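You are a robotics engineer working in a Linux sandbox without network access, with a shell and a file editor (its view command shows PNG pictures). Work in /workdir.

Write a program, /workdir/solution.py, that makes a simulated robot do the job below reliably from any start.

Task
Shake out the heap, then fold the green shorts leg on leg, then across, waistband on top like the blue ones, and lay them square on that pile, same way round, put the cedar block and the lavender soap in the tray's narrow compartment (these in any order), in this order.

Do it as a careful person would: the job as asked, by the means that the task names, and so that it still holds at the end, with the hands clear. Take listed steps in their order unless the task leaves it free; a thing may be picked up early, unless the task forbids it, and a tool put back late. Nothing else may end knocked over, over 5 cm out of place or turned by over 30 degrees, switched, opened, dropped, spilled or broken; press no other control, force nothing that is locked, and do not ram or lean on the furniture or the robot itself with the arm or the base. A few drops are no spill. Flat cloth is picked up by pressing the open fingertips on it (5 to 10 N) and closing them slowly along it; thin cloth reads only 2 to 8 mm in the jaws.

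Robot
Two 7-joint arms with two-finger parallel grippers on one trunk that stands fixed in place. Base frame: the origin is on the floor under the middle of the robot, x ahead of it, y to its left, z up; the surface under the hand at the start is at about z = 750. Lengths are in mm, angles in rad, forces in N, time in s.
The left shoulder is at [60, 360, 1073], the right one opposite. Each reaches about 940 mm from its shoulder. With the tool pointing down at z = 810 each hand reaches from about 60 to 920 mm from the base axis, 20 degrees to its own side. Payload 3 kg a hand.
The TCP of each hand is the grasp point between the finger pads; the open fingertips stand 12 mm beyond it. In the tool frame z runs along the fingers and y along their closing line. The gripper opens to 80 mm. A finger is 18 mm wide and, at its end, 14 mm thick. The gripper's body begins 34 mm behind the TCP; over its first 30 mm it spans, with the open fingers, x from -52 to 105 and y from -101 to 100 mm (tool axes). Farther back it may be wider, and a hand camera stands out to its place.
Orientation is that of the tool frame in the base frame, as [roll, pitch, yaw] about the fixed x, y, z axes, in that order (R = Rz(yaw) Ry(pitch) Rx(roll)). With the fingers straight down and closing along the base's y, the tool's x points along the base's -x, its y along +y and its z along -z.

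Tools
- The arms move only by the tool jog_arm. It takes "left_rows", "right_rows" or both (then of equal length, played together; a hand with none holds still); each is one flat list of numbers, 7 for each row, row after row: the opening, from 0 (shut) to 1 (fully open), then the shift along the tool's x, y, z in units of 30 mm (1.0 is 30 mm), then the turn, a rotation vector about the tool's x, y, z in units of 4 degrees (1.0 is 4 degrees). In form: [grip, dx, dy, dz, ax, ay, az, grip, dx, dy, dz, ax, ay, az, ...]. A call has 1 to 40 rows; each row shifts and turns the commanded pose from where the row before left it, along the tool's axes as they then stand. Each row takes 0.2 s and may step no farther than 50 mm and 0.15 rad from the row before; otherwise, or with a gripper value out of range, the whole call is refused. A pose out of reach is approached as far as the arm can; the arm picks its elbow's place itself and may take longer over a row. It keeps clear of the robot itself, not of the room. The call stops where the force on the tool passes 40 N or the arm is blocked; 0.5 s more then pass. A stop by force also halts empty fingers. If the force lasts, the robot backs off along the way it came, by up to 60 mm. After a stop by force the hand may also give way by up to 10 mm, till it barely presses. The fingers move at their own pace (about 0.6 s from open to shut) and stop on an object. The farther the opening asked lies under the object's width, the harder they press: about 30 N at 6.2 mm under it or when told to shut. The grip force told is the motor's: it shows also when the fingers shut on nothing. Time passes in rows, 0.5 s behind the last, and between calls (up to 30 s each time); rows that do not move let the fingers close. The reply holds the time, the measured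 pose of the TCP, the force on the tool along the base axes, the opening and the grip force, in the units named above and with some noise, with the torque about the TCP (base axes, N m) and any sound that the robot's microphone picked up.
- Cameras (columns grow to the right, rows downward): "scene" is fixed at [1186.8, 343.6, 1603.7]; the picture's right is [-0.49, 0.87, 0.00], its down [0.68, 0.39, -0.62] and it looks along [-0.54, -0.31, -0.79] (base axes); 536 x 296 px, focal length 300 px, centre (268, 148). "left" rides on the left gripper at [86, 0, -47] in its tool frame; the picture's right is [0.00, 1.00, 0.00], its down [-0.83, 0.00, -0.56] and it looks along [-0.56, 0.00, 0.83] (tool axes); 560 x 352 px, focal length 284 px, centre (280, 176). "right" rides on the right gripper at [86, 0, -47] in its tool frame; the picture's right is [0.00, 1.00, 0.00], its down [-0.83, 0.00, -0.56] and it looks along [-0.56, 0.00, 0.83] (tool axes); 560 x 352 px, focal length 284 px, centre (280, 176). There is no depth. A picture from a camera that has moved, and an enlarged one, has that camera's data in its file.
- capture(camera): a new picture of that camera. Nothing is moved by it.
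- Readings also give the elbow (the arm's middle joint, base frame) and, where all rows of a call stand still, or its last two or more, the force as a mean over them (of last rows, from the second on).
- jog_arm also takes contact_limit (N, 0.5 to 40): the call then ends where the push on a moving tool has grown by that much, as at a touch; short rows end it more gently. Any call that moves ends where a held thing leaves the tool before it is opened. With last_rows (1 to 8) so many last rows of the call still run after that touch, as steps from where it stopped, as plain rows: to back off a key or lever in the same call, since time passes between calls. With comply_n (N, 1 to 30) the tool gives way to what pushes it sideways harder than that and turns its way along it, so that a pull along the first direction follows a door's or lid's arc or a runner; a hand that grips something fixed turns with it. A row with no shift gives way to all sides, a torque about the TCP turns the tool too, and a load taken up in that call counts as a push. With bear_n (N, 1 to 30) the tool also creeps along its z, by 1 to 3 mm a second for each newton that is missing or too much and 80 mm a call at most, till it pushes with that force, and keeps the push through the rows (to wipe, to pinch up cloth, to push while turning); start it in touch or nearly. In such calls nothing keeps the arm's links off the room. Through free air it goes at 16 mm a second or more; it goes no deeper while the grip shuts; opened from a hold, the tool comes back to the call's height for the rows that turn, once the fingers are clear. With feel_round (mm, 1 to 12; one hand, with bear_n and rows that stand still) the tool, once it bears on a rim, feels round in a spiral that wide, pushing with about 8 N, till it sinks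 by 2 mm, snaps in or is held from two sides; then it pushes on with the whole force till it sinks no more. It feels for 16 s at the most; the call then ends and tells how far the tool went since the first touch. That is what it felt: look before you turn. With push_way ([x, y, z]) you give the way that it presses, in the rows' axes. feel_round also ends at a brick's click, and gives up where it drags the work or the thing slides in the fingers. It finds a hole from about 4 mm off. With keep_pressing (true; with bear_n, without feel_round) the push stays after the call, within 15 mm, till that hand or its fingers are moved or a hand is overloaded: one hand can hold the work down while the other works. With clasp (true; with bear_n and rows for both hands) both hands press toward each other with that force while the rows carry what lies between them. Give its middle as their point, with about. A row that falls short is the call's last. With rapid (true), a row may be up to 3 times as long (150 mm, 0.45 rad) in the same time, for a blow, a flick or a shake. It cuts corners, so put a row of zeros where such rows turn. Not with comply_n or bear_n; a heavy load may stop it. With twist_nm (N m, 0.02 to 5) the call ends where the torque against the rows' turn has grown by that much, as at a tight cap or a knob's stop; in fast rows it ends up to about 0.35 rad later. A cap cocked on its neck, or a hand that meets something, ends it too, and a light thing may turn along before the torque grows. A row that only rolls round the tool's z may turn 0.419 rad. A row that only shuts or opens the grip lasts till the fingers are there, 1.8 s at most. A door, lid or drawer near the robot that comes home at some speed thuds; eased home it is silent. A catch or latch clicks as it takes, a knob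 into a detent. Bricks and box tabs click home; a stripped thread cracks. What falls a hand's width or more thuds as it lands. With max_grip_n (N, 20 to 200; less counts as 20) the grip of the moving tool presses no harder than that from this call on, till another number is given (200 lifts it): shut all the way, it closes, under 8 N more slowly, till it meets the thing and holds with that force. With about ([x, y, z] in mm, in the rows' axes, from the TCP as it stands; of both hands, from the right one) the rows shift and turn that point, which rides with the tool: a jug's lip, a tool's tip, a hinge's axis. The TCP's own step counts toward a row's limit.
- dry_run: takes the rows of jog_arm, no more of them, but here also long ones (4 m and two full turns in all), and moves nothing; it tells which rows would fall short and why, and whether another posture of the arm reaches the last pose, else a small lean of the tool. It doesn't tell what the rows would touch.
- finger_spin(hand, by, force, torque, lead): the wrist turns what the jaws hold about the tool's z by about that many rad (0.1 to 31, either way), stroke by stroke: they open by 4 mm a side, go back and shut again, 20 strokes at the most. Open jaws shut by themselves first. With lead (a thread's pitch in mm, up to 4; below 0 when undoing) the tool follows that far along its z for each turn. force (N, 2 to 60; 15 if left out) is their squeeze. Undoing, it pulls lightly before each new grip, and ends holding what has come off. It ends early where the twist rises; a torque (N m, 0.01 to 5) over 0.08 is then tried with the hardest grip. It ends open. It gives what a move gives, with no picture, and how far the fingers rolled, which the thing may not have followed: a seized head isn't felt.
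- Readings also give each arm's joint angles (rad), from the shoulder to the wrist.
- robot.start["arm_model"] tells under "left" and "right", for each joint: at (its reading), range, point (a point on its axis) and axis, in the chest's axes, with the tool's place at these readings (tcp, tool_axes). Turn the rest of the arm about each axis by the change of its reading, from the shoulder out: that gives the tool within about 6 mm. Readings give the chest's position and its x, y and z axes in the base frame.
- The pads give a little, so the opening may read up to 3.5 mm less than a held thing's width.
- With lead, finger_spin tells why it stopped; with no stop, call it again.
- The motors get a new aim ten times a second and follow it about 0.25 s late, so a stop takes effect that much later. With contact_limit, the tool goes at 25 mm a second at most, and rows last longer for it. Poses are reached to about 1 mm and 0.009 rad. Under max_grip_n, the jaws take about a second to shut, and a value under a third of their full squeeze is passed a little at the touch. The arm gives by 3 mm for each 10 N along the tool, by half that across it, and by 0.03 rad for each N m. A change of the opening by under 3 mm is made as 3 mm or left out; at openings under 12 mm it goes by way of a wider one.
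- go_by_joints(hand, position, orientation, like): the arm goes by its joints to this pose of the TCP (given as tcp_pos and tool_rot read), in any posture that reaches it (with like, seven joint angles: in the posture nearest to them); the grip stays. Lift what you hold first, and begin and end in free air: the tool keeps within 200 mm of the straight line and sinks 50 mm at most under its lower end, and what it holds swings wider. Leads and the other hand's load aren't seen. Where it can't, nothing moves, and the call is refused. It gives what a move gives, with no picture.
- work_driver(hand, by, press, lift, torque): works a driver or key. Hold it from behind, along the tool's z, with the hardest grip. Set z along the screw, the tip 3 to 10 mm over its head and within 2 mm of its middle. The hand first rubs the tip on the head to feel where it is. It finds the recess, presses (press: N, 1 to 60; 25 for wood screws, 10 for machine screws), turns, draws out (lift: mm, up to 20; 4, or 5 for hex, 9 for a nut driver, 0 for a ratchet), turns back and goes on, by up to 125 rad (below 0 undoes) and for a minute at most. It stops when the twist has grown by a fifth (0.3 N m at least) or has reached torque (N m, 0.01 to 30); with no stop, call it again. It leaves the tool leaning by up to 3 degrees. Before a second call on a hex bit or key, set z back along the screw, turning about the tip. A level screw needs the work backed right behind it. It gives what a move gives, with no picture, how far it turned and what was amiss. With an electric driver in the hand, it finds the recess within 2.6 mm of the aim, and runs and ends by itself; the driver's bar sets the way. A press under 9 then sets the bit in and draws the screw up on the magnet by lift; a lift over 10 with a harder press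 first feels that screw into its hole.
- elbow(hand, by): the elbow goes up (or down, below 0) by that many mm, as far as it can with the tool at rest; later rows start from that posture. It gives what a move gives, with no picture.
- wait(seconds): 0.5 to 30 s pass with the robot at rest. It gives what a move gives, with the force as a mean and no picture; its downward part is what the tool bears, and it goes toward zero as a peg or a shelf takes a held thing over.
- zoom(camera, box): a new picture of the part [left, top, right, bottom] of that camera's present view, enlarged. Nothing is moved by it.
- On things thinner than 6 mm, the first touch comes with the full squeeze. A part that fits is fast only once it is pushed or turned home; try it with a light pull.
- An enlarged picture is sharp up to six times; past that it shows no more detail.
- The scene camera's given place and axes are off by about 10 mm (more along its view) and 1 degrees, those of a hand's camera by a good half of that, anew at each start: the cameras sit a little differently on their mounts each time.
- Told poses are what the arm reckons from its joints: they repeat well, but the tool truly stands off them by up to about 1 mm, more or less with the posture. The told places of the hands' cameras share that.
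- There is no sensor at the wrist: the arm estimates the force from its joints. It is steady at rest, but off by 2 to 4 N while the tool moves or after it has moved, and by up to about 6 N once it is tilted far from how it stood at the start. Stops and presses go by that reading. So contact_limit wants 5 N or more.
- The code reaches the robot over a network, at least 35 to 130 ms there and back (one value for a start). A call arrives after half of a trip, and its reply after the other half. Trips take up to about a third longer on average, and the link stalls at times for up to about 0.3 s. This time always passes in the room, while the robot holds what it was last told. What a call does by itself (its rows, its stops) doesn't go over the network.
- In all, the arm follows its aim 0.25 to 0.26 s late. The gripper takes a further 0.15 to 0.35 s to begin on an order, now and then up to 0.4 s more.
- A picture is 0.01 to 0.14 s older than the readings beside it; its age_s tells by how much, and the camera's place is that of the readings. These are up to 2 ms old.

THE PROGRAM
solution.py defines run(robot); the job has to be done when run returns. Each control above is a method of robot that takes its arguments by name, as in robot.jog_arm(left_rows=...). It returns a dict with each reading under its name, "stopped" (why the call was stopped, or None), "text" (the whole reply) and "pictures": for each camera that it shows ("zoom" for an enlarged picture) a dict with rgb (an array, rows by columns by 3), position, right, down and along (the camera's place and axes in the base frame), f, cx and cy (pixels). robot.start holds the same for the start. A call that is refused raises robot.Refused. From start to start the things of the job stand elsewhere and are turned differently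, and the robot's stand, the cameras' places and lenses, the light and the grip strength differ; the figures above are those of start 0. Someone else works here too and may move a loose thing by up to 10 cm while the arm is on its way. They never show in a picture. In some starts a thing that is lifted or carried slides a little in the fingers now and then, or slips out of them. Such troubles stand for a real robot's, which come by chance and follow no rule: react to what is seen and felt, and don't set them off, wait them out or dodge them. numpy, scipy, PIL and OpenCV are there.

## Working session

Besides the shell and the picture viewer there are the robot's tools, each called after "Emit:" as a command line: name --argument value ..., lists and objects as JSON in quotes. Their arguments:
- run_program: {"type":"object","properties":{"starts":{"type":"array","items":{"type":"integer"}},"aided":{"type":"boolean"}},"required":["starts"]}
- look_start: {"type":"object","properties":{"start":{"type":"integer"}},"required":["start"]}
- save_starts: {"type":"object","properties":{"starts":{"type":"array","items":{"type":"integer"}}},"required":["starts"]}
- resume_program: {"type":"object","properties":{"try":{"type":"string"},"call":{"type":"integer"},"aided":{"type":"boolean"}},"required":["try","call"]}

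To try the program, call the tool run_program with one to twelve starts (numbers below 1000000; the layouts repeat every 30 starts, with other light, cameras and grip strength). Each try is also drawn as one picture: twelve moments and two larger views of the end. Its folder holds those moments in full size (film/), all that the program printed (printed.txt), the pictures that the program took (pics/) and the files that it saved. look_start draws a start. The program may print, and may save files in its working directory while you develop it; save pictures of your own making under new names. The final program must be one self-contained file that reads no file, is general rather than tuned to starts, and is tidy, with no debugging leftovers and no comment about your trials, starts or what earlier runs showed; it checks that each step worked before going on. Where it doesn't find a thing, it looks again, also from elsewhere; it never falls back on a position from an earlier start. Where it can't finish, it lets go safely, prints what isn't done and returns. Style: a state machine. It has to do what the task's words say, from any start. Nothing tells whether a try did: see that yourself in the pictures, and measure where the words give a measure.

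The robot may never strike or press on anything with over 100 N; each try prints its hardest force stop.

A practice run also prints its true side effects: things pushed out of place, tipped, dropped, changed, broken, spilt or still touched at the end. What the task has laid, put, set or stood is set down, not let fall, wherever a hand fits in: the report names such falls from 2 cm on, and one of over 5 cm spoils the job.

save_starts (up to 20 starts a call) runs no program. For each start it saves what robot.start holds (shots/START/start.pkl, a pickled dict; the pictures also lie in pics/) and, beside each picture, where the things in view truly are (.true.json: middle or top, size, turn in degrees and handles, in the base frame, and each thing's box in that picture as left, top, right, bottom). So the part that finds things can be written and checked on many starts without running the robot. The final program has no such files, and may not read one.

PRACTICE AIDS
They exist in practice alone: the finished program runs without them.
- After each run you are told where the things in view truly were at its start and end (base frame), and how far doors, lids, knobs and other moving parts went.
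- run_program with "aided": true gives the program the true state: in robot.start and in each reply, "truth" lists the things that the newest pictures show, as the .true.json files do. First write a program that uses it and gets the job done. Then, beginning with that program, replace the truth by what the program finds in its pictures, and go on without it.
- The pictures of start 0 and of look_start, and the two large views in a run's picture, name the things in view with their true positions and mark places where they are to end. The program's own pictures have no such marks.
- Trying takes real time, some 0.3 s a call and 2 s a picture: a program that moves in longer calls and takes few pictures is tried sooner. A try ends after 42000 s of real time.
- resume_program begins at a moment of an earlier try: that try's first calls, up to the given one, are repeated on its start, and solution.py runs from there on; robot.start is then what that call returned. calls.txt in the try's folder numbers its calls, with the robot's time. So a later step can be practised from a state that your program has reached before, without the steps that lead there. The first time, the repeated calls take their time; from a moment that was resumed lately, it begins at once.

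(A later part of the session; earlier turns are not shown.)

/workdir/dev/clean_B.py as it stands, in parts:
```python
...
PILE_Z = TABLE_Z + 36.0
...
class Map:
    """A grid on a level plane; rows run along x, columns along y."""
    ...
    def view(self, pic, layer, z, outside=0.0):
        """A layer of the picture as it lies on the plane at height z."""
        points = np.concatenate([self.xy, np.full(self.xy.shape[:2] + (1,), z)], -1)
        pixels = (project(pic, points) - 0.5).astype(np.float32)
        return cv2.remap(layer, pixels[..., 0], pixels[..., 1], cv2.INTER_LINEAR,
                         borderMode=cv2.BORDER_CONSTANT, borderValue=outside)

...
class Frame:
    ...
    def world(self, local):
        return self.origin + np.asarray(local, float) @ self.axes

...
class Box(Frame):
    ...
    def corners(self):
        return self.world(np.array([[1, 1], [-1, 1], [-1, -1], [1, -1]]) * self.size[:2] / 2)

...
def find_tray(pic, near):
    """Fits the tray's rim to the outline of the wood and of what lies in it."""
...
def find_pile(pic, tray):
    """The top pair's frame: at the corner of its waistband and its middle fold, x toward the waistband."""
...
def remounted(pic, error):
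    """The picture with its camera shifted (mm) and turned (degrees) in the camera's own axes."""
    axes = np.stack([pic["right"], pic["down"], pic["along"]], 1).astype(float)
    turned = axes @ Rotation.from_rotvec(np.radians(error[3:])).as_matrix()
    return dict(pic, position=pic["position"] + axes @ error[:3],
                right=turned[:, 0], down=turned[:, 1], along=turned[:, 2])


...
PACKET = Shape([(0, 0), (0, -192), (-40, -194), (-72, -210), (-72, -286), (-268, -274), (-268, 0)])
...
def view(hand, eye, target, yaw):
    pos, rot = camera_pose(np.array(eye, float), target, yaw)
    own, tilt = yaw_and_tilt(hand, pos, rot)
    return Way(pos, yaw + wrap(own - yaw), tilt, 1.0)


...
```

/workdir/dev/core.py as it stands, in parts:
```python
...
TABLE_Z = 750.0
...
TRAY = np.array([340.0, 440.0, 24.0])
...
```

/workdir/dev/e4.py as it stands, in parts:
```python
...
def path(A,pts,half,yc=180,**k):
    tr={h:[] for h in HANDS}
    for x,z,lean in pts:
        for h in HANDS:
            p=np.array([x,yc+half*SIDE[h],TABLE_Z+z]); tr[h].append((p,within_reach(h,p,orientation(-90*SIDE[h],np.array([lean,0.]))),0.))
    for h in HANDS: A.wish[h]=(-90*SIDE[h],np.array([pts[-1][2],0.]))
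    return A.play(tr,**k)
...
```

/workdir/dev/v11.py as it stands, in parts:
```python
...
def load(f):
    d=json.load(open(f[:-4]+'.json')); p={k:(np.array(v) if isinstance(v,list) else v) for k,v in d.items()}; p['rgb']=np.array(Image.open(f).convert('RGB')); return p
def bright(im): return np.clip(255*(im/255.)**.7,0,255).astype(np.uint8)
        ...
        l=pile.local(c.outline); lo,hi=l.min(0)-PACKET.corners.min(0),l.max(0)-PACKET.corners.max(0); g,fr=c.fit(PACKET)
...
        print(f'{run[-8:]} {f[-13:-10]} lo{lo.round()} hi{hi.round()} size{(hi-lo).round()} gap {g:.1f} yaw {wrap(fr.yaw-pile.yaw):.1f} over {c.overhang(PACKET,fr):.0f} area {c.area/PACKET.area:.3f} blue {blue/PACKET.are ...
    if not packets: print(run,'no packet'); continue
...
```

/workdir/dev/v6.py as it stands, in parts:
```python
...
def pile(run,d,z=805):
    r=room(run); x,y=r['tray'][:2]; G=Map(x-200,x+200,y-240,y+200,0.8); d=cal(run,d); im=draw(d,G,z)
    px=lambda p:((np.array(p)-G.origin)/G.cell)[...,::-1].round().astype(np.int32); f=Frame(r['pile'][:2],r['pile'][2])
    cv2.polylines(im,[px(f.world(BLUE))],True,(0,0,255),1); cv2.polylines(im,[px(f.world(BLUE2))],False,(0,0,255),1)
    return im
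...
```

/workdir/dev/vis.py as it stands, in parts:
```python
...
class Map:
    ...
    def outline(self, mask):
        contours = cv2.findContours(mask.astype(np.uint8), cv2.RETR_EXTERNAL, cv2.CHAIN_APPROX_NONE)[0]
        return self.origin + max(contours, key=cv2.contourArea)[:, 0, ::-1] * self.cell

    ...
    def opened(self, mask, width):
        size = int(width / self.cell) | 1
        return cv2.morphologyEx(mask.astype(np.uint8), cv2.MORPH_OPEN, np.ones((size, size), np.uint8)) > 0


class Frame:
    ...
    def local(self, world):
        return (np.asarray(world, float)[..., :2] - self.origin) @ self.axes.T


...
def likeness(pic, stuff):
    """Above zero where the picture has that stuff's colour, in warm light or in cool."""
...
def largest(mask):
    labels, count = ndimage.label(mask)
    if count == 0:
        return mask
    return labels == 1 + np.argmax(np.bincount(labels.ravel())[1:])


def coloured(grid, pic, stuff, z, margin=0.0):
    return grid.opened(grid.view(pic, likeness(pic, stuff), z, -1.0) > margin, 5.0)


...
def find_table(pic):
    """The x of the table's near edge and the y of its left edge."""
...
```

View /workdir/dev/v.png

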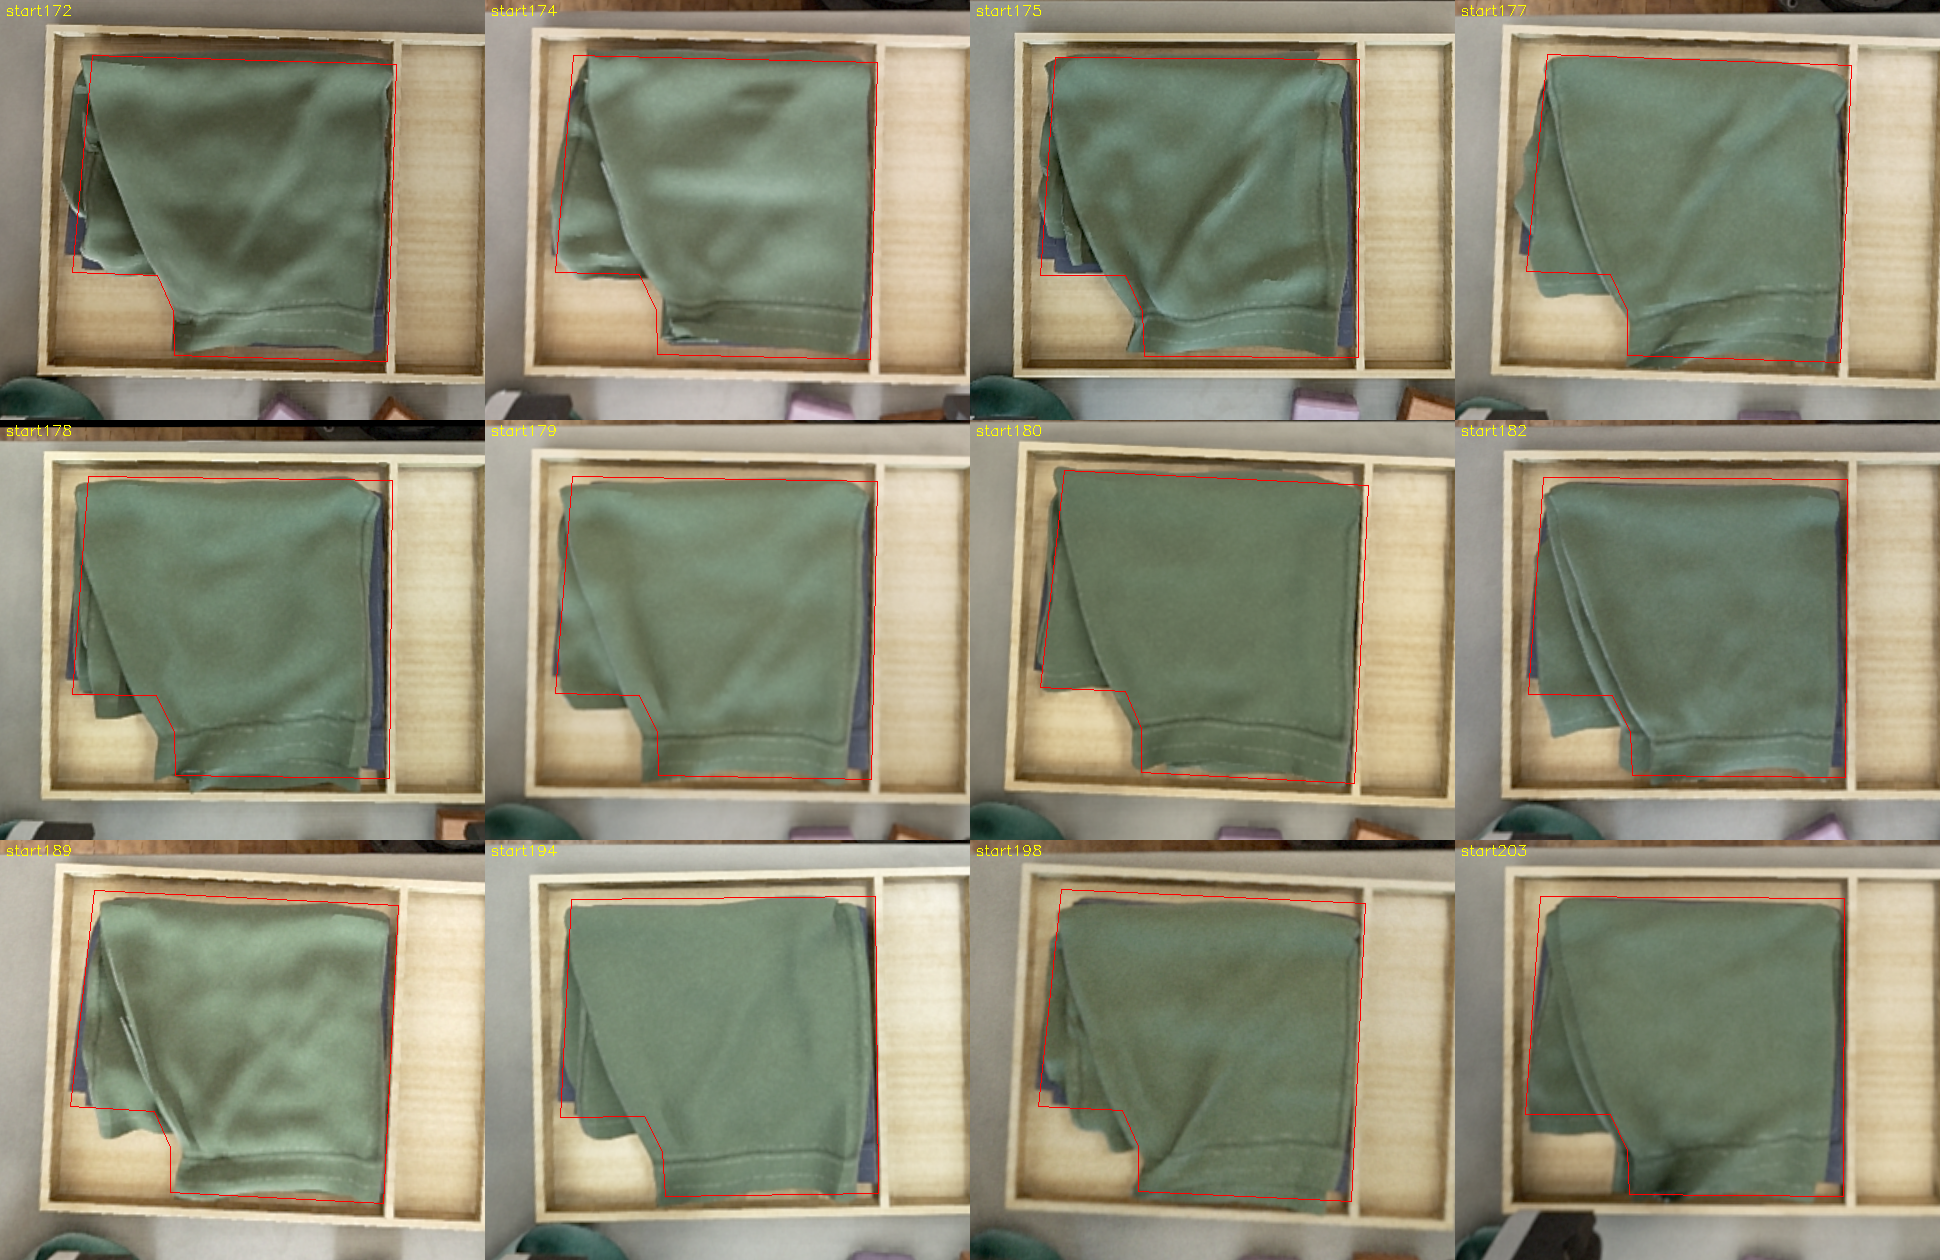

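```bash
cd /workdir; cmp solution.py dev/clean_B.py && echo same; python3 - <<'E'
s=open('dev/v11.py').read()
if 'beyond' not in s:
    s=s.replace("        print(f'{run[-8:]} {f[-13:-10]} lo","""        d=np.array([-cv2.pointPolygonTest(PACKET.corners.astype(np.float32),(float(a),float(b)),True) for a,b in l]); h=l[(l[:,1]<-235)&(l[:,1]>-262)&(l[:,0]>-150),0]
        np.save(f'/workdir/dev/outl_{os.path.basename(run)}_{f[-13:-10]}.npy',l)
        print(f'beyond {d.max():.0f} at {l[d.argmax()].round()} hem {np.median(h)+72 if len(h) else np.nan:.0f} |',end=' ')
        print(f'{run[-8:]} {f[-13:-10]} lo""")
    open('dev/v11.py','w').write(s)
E
python3 dev/v11.py 037 | cut -c1-125; ls runs/032_start120/pics 2>/dev/null | wc -l; python3 - <<'E'
import sys; sys.argv=['','none']
exec(open('/workdir/dev/v11.py').read().split('tiles=[]')[0])
tiles=[]
for s in (172,182,198,203):
    run=f'/workdir/runs/037_start{s}'; M=np.load(f'/tmp/mount_037_start{s}.npy')[1]
    f=[f for f in sorted(glob.glob(run+'/pics/*_right.png')) if np.linalg.norm(load(f)['position']-[470,-340,1200])<25]
    p=remounted(load(f[0]),M); T=find_tray(p,390. if s==203 else 340.); pile=find_pile(p,T)
    if s==198: p=remounted(load(run+'/pics/185_right.png'),M)
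    x,y=T.origin; G=Map(x-190,x+190,y-240,y+200,0.9); im=bright(G.view(p,p['rgb'],PILE_Z))[...,::-1].copy()
    cv2.polylines(im,[((pile.world(PACKET.corners)-G.origin)/G.cell)[...,::-1].round().astype(np.int32)],True,(0,0,255),1); tiles.append(im[:420,:485])
cv2.imwrite('/tmp/blue.png',np.hstack(tiles))
E
```

```text
same
beyond 16 at [-156. -297.] hem 1 | start172 202 lo[ -8. -11.] hi[-4. -4.] size[4. 7.] gap 4.1 yaw 1.7 over 8 area 0.978 blue 
beyond 8 at [-136. -291.] hem 2 | start174 152 lo[-7. -5.] hi[-6. -6.] size[ 2. -2.] gap 4.6 yaw 0.9 over 4 area 0.959 blue 0
beyond 15 at [  -4. -207.] hem -12 | start175 203 lo[-4. -1.] hi[ -2. -11.] size[ 2. -9.] gap 5.2 yaw -0.9 over 2 area 0.943 
beyond 21 at [ -51. -268.] hem 19 | start177 126 lo[ -1. -12.] hi[10. -3.] size[11.  9.] gap 4.3 yaw 1.3 over 11 area 1.006 b
beyond 20 at [ -52. -250.] hem 19 | start178 130 lo[-1.  0.] hi[ 14. -11.] size[ 14. -12.] gap 5.3 yaw -0.9 over 9 area 0.975
beyond 14 at [ -55. -217.] hem 12 | start179 154 lo[-1.  0.] hi[ 4. -8.] size[ 5. -8.] gap 5.0 yaw 0.5 over 4 area 0.963 blue
beyond 9 at [-231. -285.] hem -3 | start180 119 lo[-9. -4.] hi[ 4. -5.] size[12. -1.] gap 2.1 yaw 0.1 over 7 area 1.004 blue 
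beyond 37 at [ -35. -262.] hem 34 | start182 115 lo[6. 5.] hi[ 6. -7.] size[  0. -12.] gap 6.6 yaw 0.9 over 6 area 0.954 blue
beyond 27 at [ -45. -252.] hem 24 | start189 168 lo[ 0. 17.] hi[ 9. -1.] size[  9. -17.] gap 7.2 yaw 0.7 over 5 area 0.937 bl
beyond 26 at [ -46. -255.] hem 22 | start189 268 lo[3. 9.] hi[ 5. -2.] size[  2. -11.] gap 6.3 yaw 2.7 over 2 area 0.935 blue
beyond 17 at [ -55. -253.] hem 6 | start194 126 lo[-7. 11.] hi[16. -3.] size[ 23. -14.] gap 5.9 yaw 0.8 over 14 area 0.971 bl
beyond 50 at [ -22. -243.] hem 29 | start194 226 lo[ 8. -5.] hi[28.  2.] size[20.  7.] gap 5.6 yaw 4.7 over 11 area 0.985 blu
beyond 19 at [ -53. -237.] hem 19 | start194 323 lo[0. 2.] hi[ 7. -3.] size[ 7. -5.] gap 5.1 yaw 0.7 over 3 area 0.968 blue 0
start198 185_right.png none
beyond 24 at [ -37. -220.] hem 11 | start198 199 lo[5. 2.] hi[14. -3.] size[ 9. -5.] gap 4.4 yaw 0.5 over 6 area 0.976 blue 0
beyond 18 at [ -54. -252.] hem 16 | start203 114 lo[2. 3.] hi[ 5. -3.] size[ 2. -6.] gap 5.4 yaw -0.9 over 2 area 0.961 blue 
0Traceback (most recent call last):
  File "<stdin>", line 7, in <module>
  File "<string>", line 448, in find_pile
AttributeError: 'NoneType' object has no attribute 'origin'
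```

View /tmp/blue.png

```text
The path /tmp/blue.png does not exist. Please provide a valid path.
```

```bash
cd /workdir; python3 - <<'E'
import sys; sys.argv=['','none']
exec(open('/workdir/dev/v11.py').read().split('tiles=[]')[0])
tiles=[]
for s in (172,182,198,203,174,177,189,194):
    run=f'/workdir/runs/037_start{s}'; M=np.load(f'/tmp/mount_037_start{s}.npy')[1]
    fs=[f for f in sorted(glob.glob(run+'/pics/*_right.png')) if np.linalg.norm(load(f)['position']-[470,-340,1200])<25]
    for f in fs:
        p=remounted(load(f),M); T=find_tray(p,390. if s==203 else 340.); pile=T and find_pile(p,T)
        if pile: break
        print(s,f[-13:],'tray' if T else 'no tray')
    if not pile: continue
    x,y=T.origin; G=Map(x-220,x+220,y-270,y+270,1); l=pile.local(G.outline(largest(coloured(G,p,'blue',PILE_Z))))
    print(s,'blue lo',l.min(0).round(),'hem',np.median(l[(l[:,1]<-235)&(l[:,1]>-262)&(l[:,0]>-150),0]).round(),'band end',np.median(l[(l[:,0]>-35)&(l[:,0]<-10)&(l[:,1]<-100),1]).round(),'side',[np.median(l[(abs(l[:,0]-a)<8)&(l[:,1]<-100),1]).round() for a in (-100,-160,-230)])
    if s==198: p=remounted(load(run+'/pics/185_right.png'),M)
    G=Map(x-190,x+190,y-240,y+200,0.9); im=bright(G.view(p,p['rgb'],PILE_Z))[...,::-1].copy()
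    cv2.polylines(im,[((pile.world(PACKET.corners)-G.origin)/G.cell)[...,::-1].round().astype(np.int32)],True,(0,0,255),1); cv2.putText(im,str(s),(5,15),0,.5,(0,255,255),1); tiles.append(im[:420,:485])
cv2.imwrite('/tmp/blue.png',np.hstack(tiles[:4]))
E
```

```text
172 blue lo [-265. -300.] hem -70.0 band end -190.0 side [np.float64(-300.0), np.float64(-296.0), np.float64(-287.0)]
182 blue lo [-263. -297.] hem -71.0 band end -187.0 side [np.float64(-297.0), np.float64(-292.0), np.float64(-283.0)]
198 010_right.png no tray
198 185_right.png no tray
198 199_right.png tray
203 blue lo [-263. -294.] hem -72.0 band end -185.0 side [np.float64(-293.0), np.float64(-289.0), np.float64(-280.0)]
174 blue lo [-263. -298.] hem -72.0 band end -188.0 side [np.float64(-297.0), np.float64(-292.0), np.float64(-284.0)]
177 blue lo [-265. -301.] hem -70.0 band end -190.0 side [np.float64(-299.0), np.float64(-295.0), np.float64(-288.0)]
189 blue lo [-263. -297.] hem -71.0 band end -187.0 side [np.float64(-296.0), np.float64(-292.0), np.float64(-283.0)]
194 blue lo [-263. -297.] hem -68.0 band end -187.0 side [np.float64(-297.0), np.float64(-293.0), np.float64(-285.0)]
```

View /tmp/blue.png

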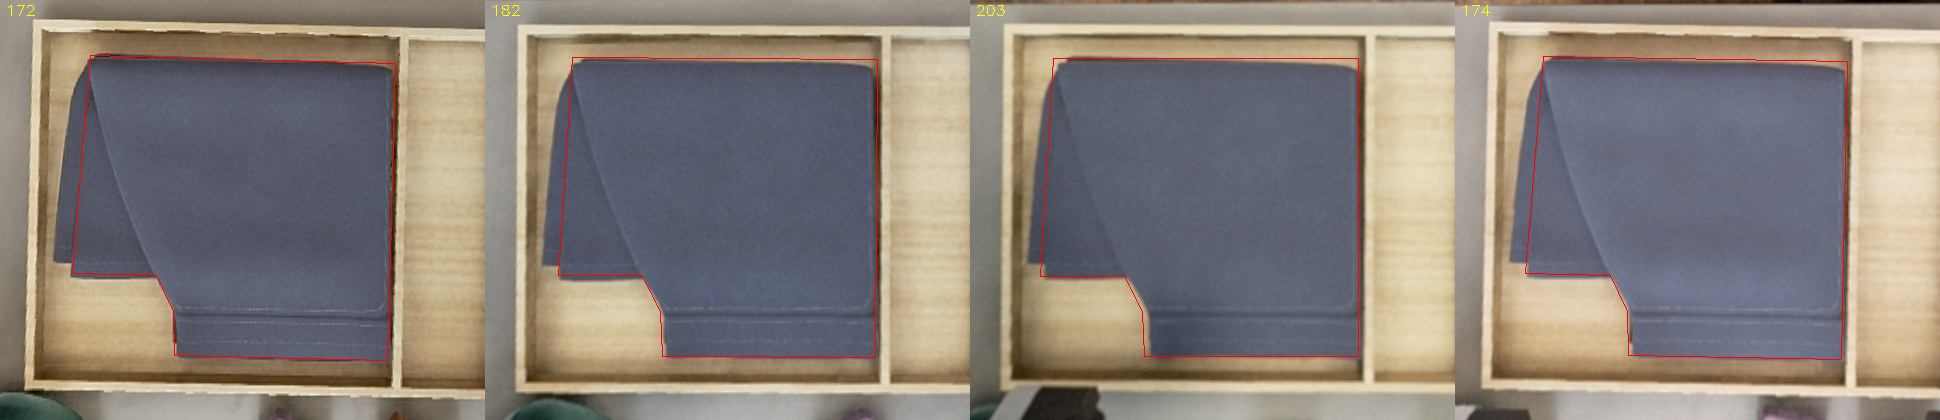

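```bash
cd /workdir; cat > dev/v13.py <<'E'
import sys; ARGS=sys.argv[1:]; sys.argv=['','none']
exec(open('/workdir/dev/v11.py').read().split('tiles=[]')[0])
exec(''.join(open(f'/workdir/dev/{n}.py').read() for n in('core','vis')))
for run in sorted(sum([glob.glob(f'/workdir/runs/{t}_start*') for t in ARGS],[])):
    M=np.load(f'/tmp/mount_{os.path.basename(run)}.npy')
    fs=[f for f in sorted(glob.glob(run+'/pics/*.png')) if 'scene' not in f][:8]
    near,left=find_table(remounted(load(fs[6]),M[0])); out=[]
    for f in fs[::-2]:
        p=remounted(load(f),M[1]); T=find_tray(p,near); pl=T and find_pile(p,T)
        out.append('-' if not T else 'T' if not pl else f'{pl.origin.round()}{pl.yaw:.1f}')
    print(run[-3:],near,left,*out)
E
python3 dev/v13.py 037; python3 - <<'E'
import sys; sys.argv=['','none']
exec(open('/workdir/dev/v11.py').read().split('tiles=[]')[0])
M=np.load('/tmp/mount_037_start198.npy')[1]; T=[]
for n in ('010','185'):
    pic=remounted(load(f'/workdir/runs/037_start198/pics/{n}_right.png'),M); near=340
    grid = Map(near + 4, near + 620, -820, 60, 1.5); z = TABLE_Z + TRAY[2]
    wood = grid.view(pic, likeness(pic, "pine"), z, -1.0) > 0
    parts = wood | coloured(grid, pic, "blue", z) | coloured(grid, pic, "green", z)
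    filled = largest(grid.opened(ndimage.binary_fill_holes(~grid.opened(~parts, 10.0)), 20.0))
    T.append(np.hstack([grid.view(pic,pic['rgb'],z)[...,::-1],(np.dstack([filled,parts,wood])*200).astype(np.uint8)]))
cv2.imwrite('/tmp/t.png',np.vstack(T))
E
```

```text
172 342.0 502.0 [ 687. -243.]-1.0 [ 693. -244.]-0.7 [ 689. -248.]-1.1 -
174 340.0 502.0 [ 671. -246.]-1.1 [ 679. -245.]-0.6 [ 674. -251.]-1.3 -
175 340.0 502.0 [ 680. -241.]0.0 [ 691. -241.]0.0 - -
177 340.0 504.0 [ 671. -246.]-2.0 [ 679. -245.]-1.4 [ 674. -251.]-1.7 -
178 338.0 502.0 [ 661. -236.]-0.6 [ 671. -235.]-0.5 - -
179 340.0 502.0 [ 678. -240.]-1.0 [ 685. -239.]-0.6 [ 680. -244.]-1.0 -
180 342.0 500.0 [ 682. -241.]-2.5 [ 689. -241.]-2.5 [ 684. -246.]-2.4 -
182 340.0 500.0 [ 675. -284.]-0.3 [ 684. -284.]0.0 [ 677. -289.]0.0 -
189 342.0 500.0 [ 672. -288.]-2.6 [ 680. -288.]-2.3 [ 675. -292.]-2.6 -
194 342.0 502.0 [ 672. -276.]0.7 [ 695. -277.]-5.0 [ 676. -282.]0.7 -
198 340.0 500.0 - [ 683. -244.]-2.4 - -
203 390.0 448.0 [ 717. -297.]0.0 [ 724. -296.]0.0 [ 718. -301.]-0.3 -
```

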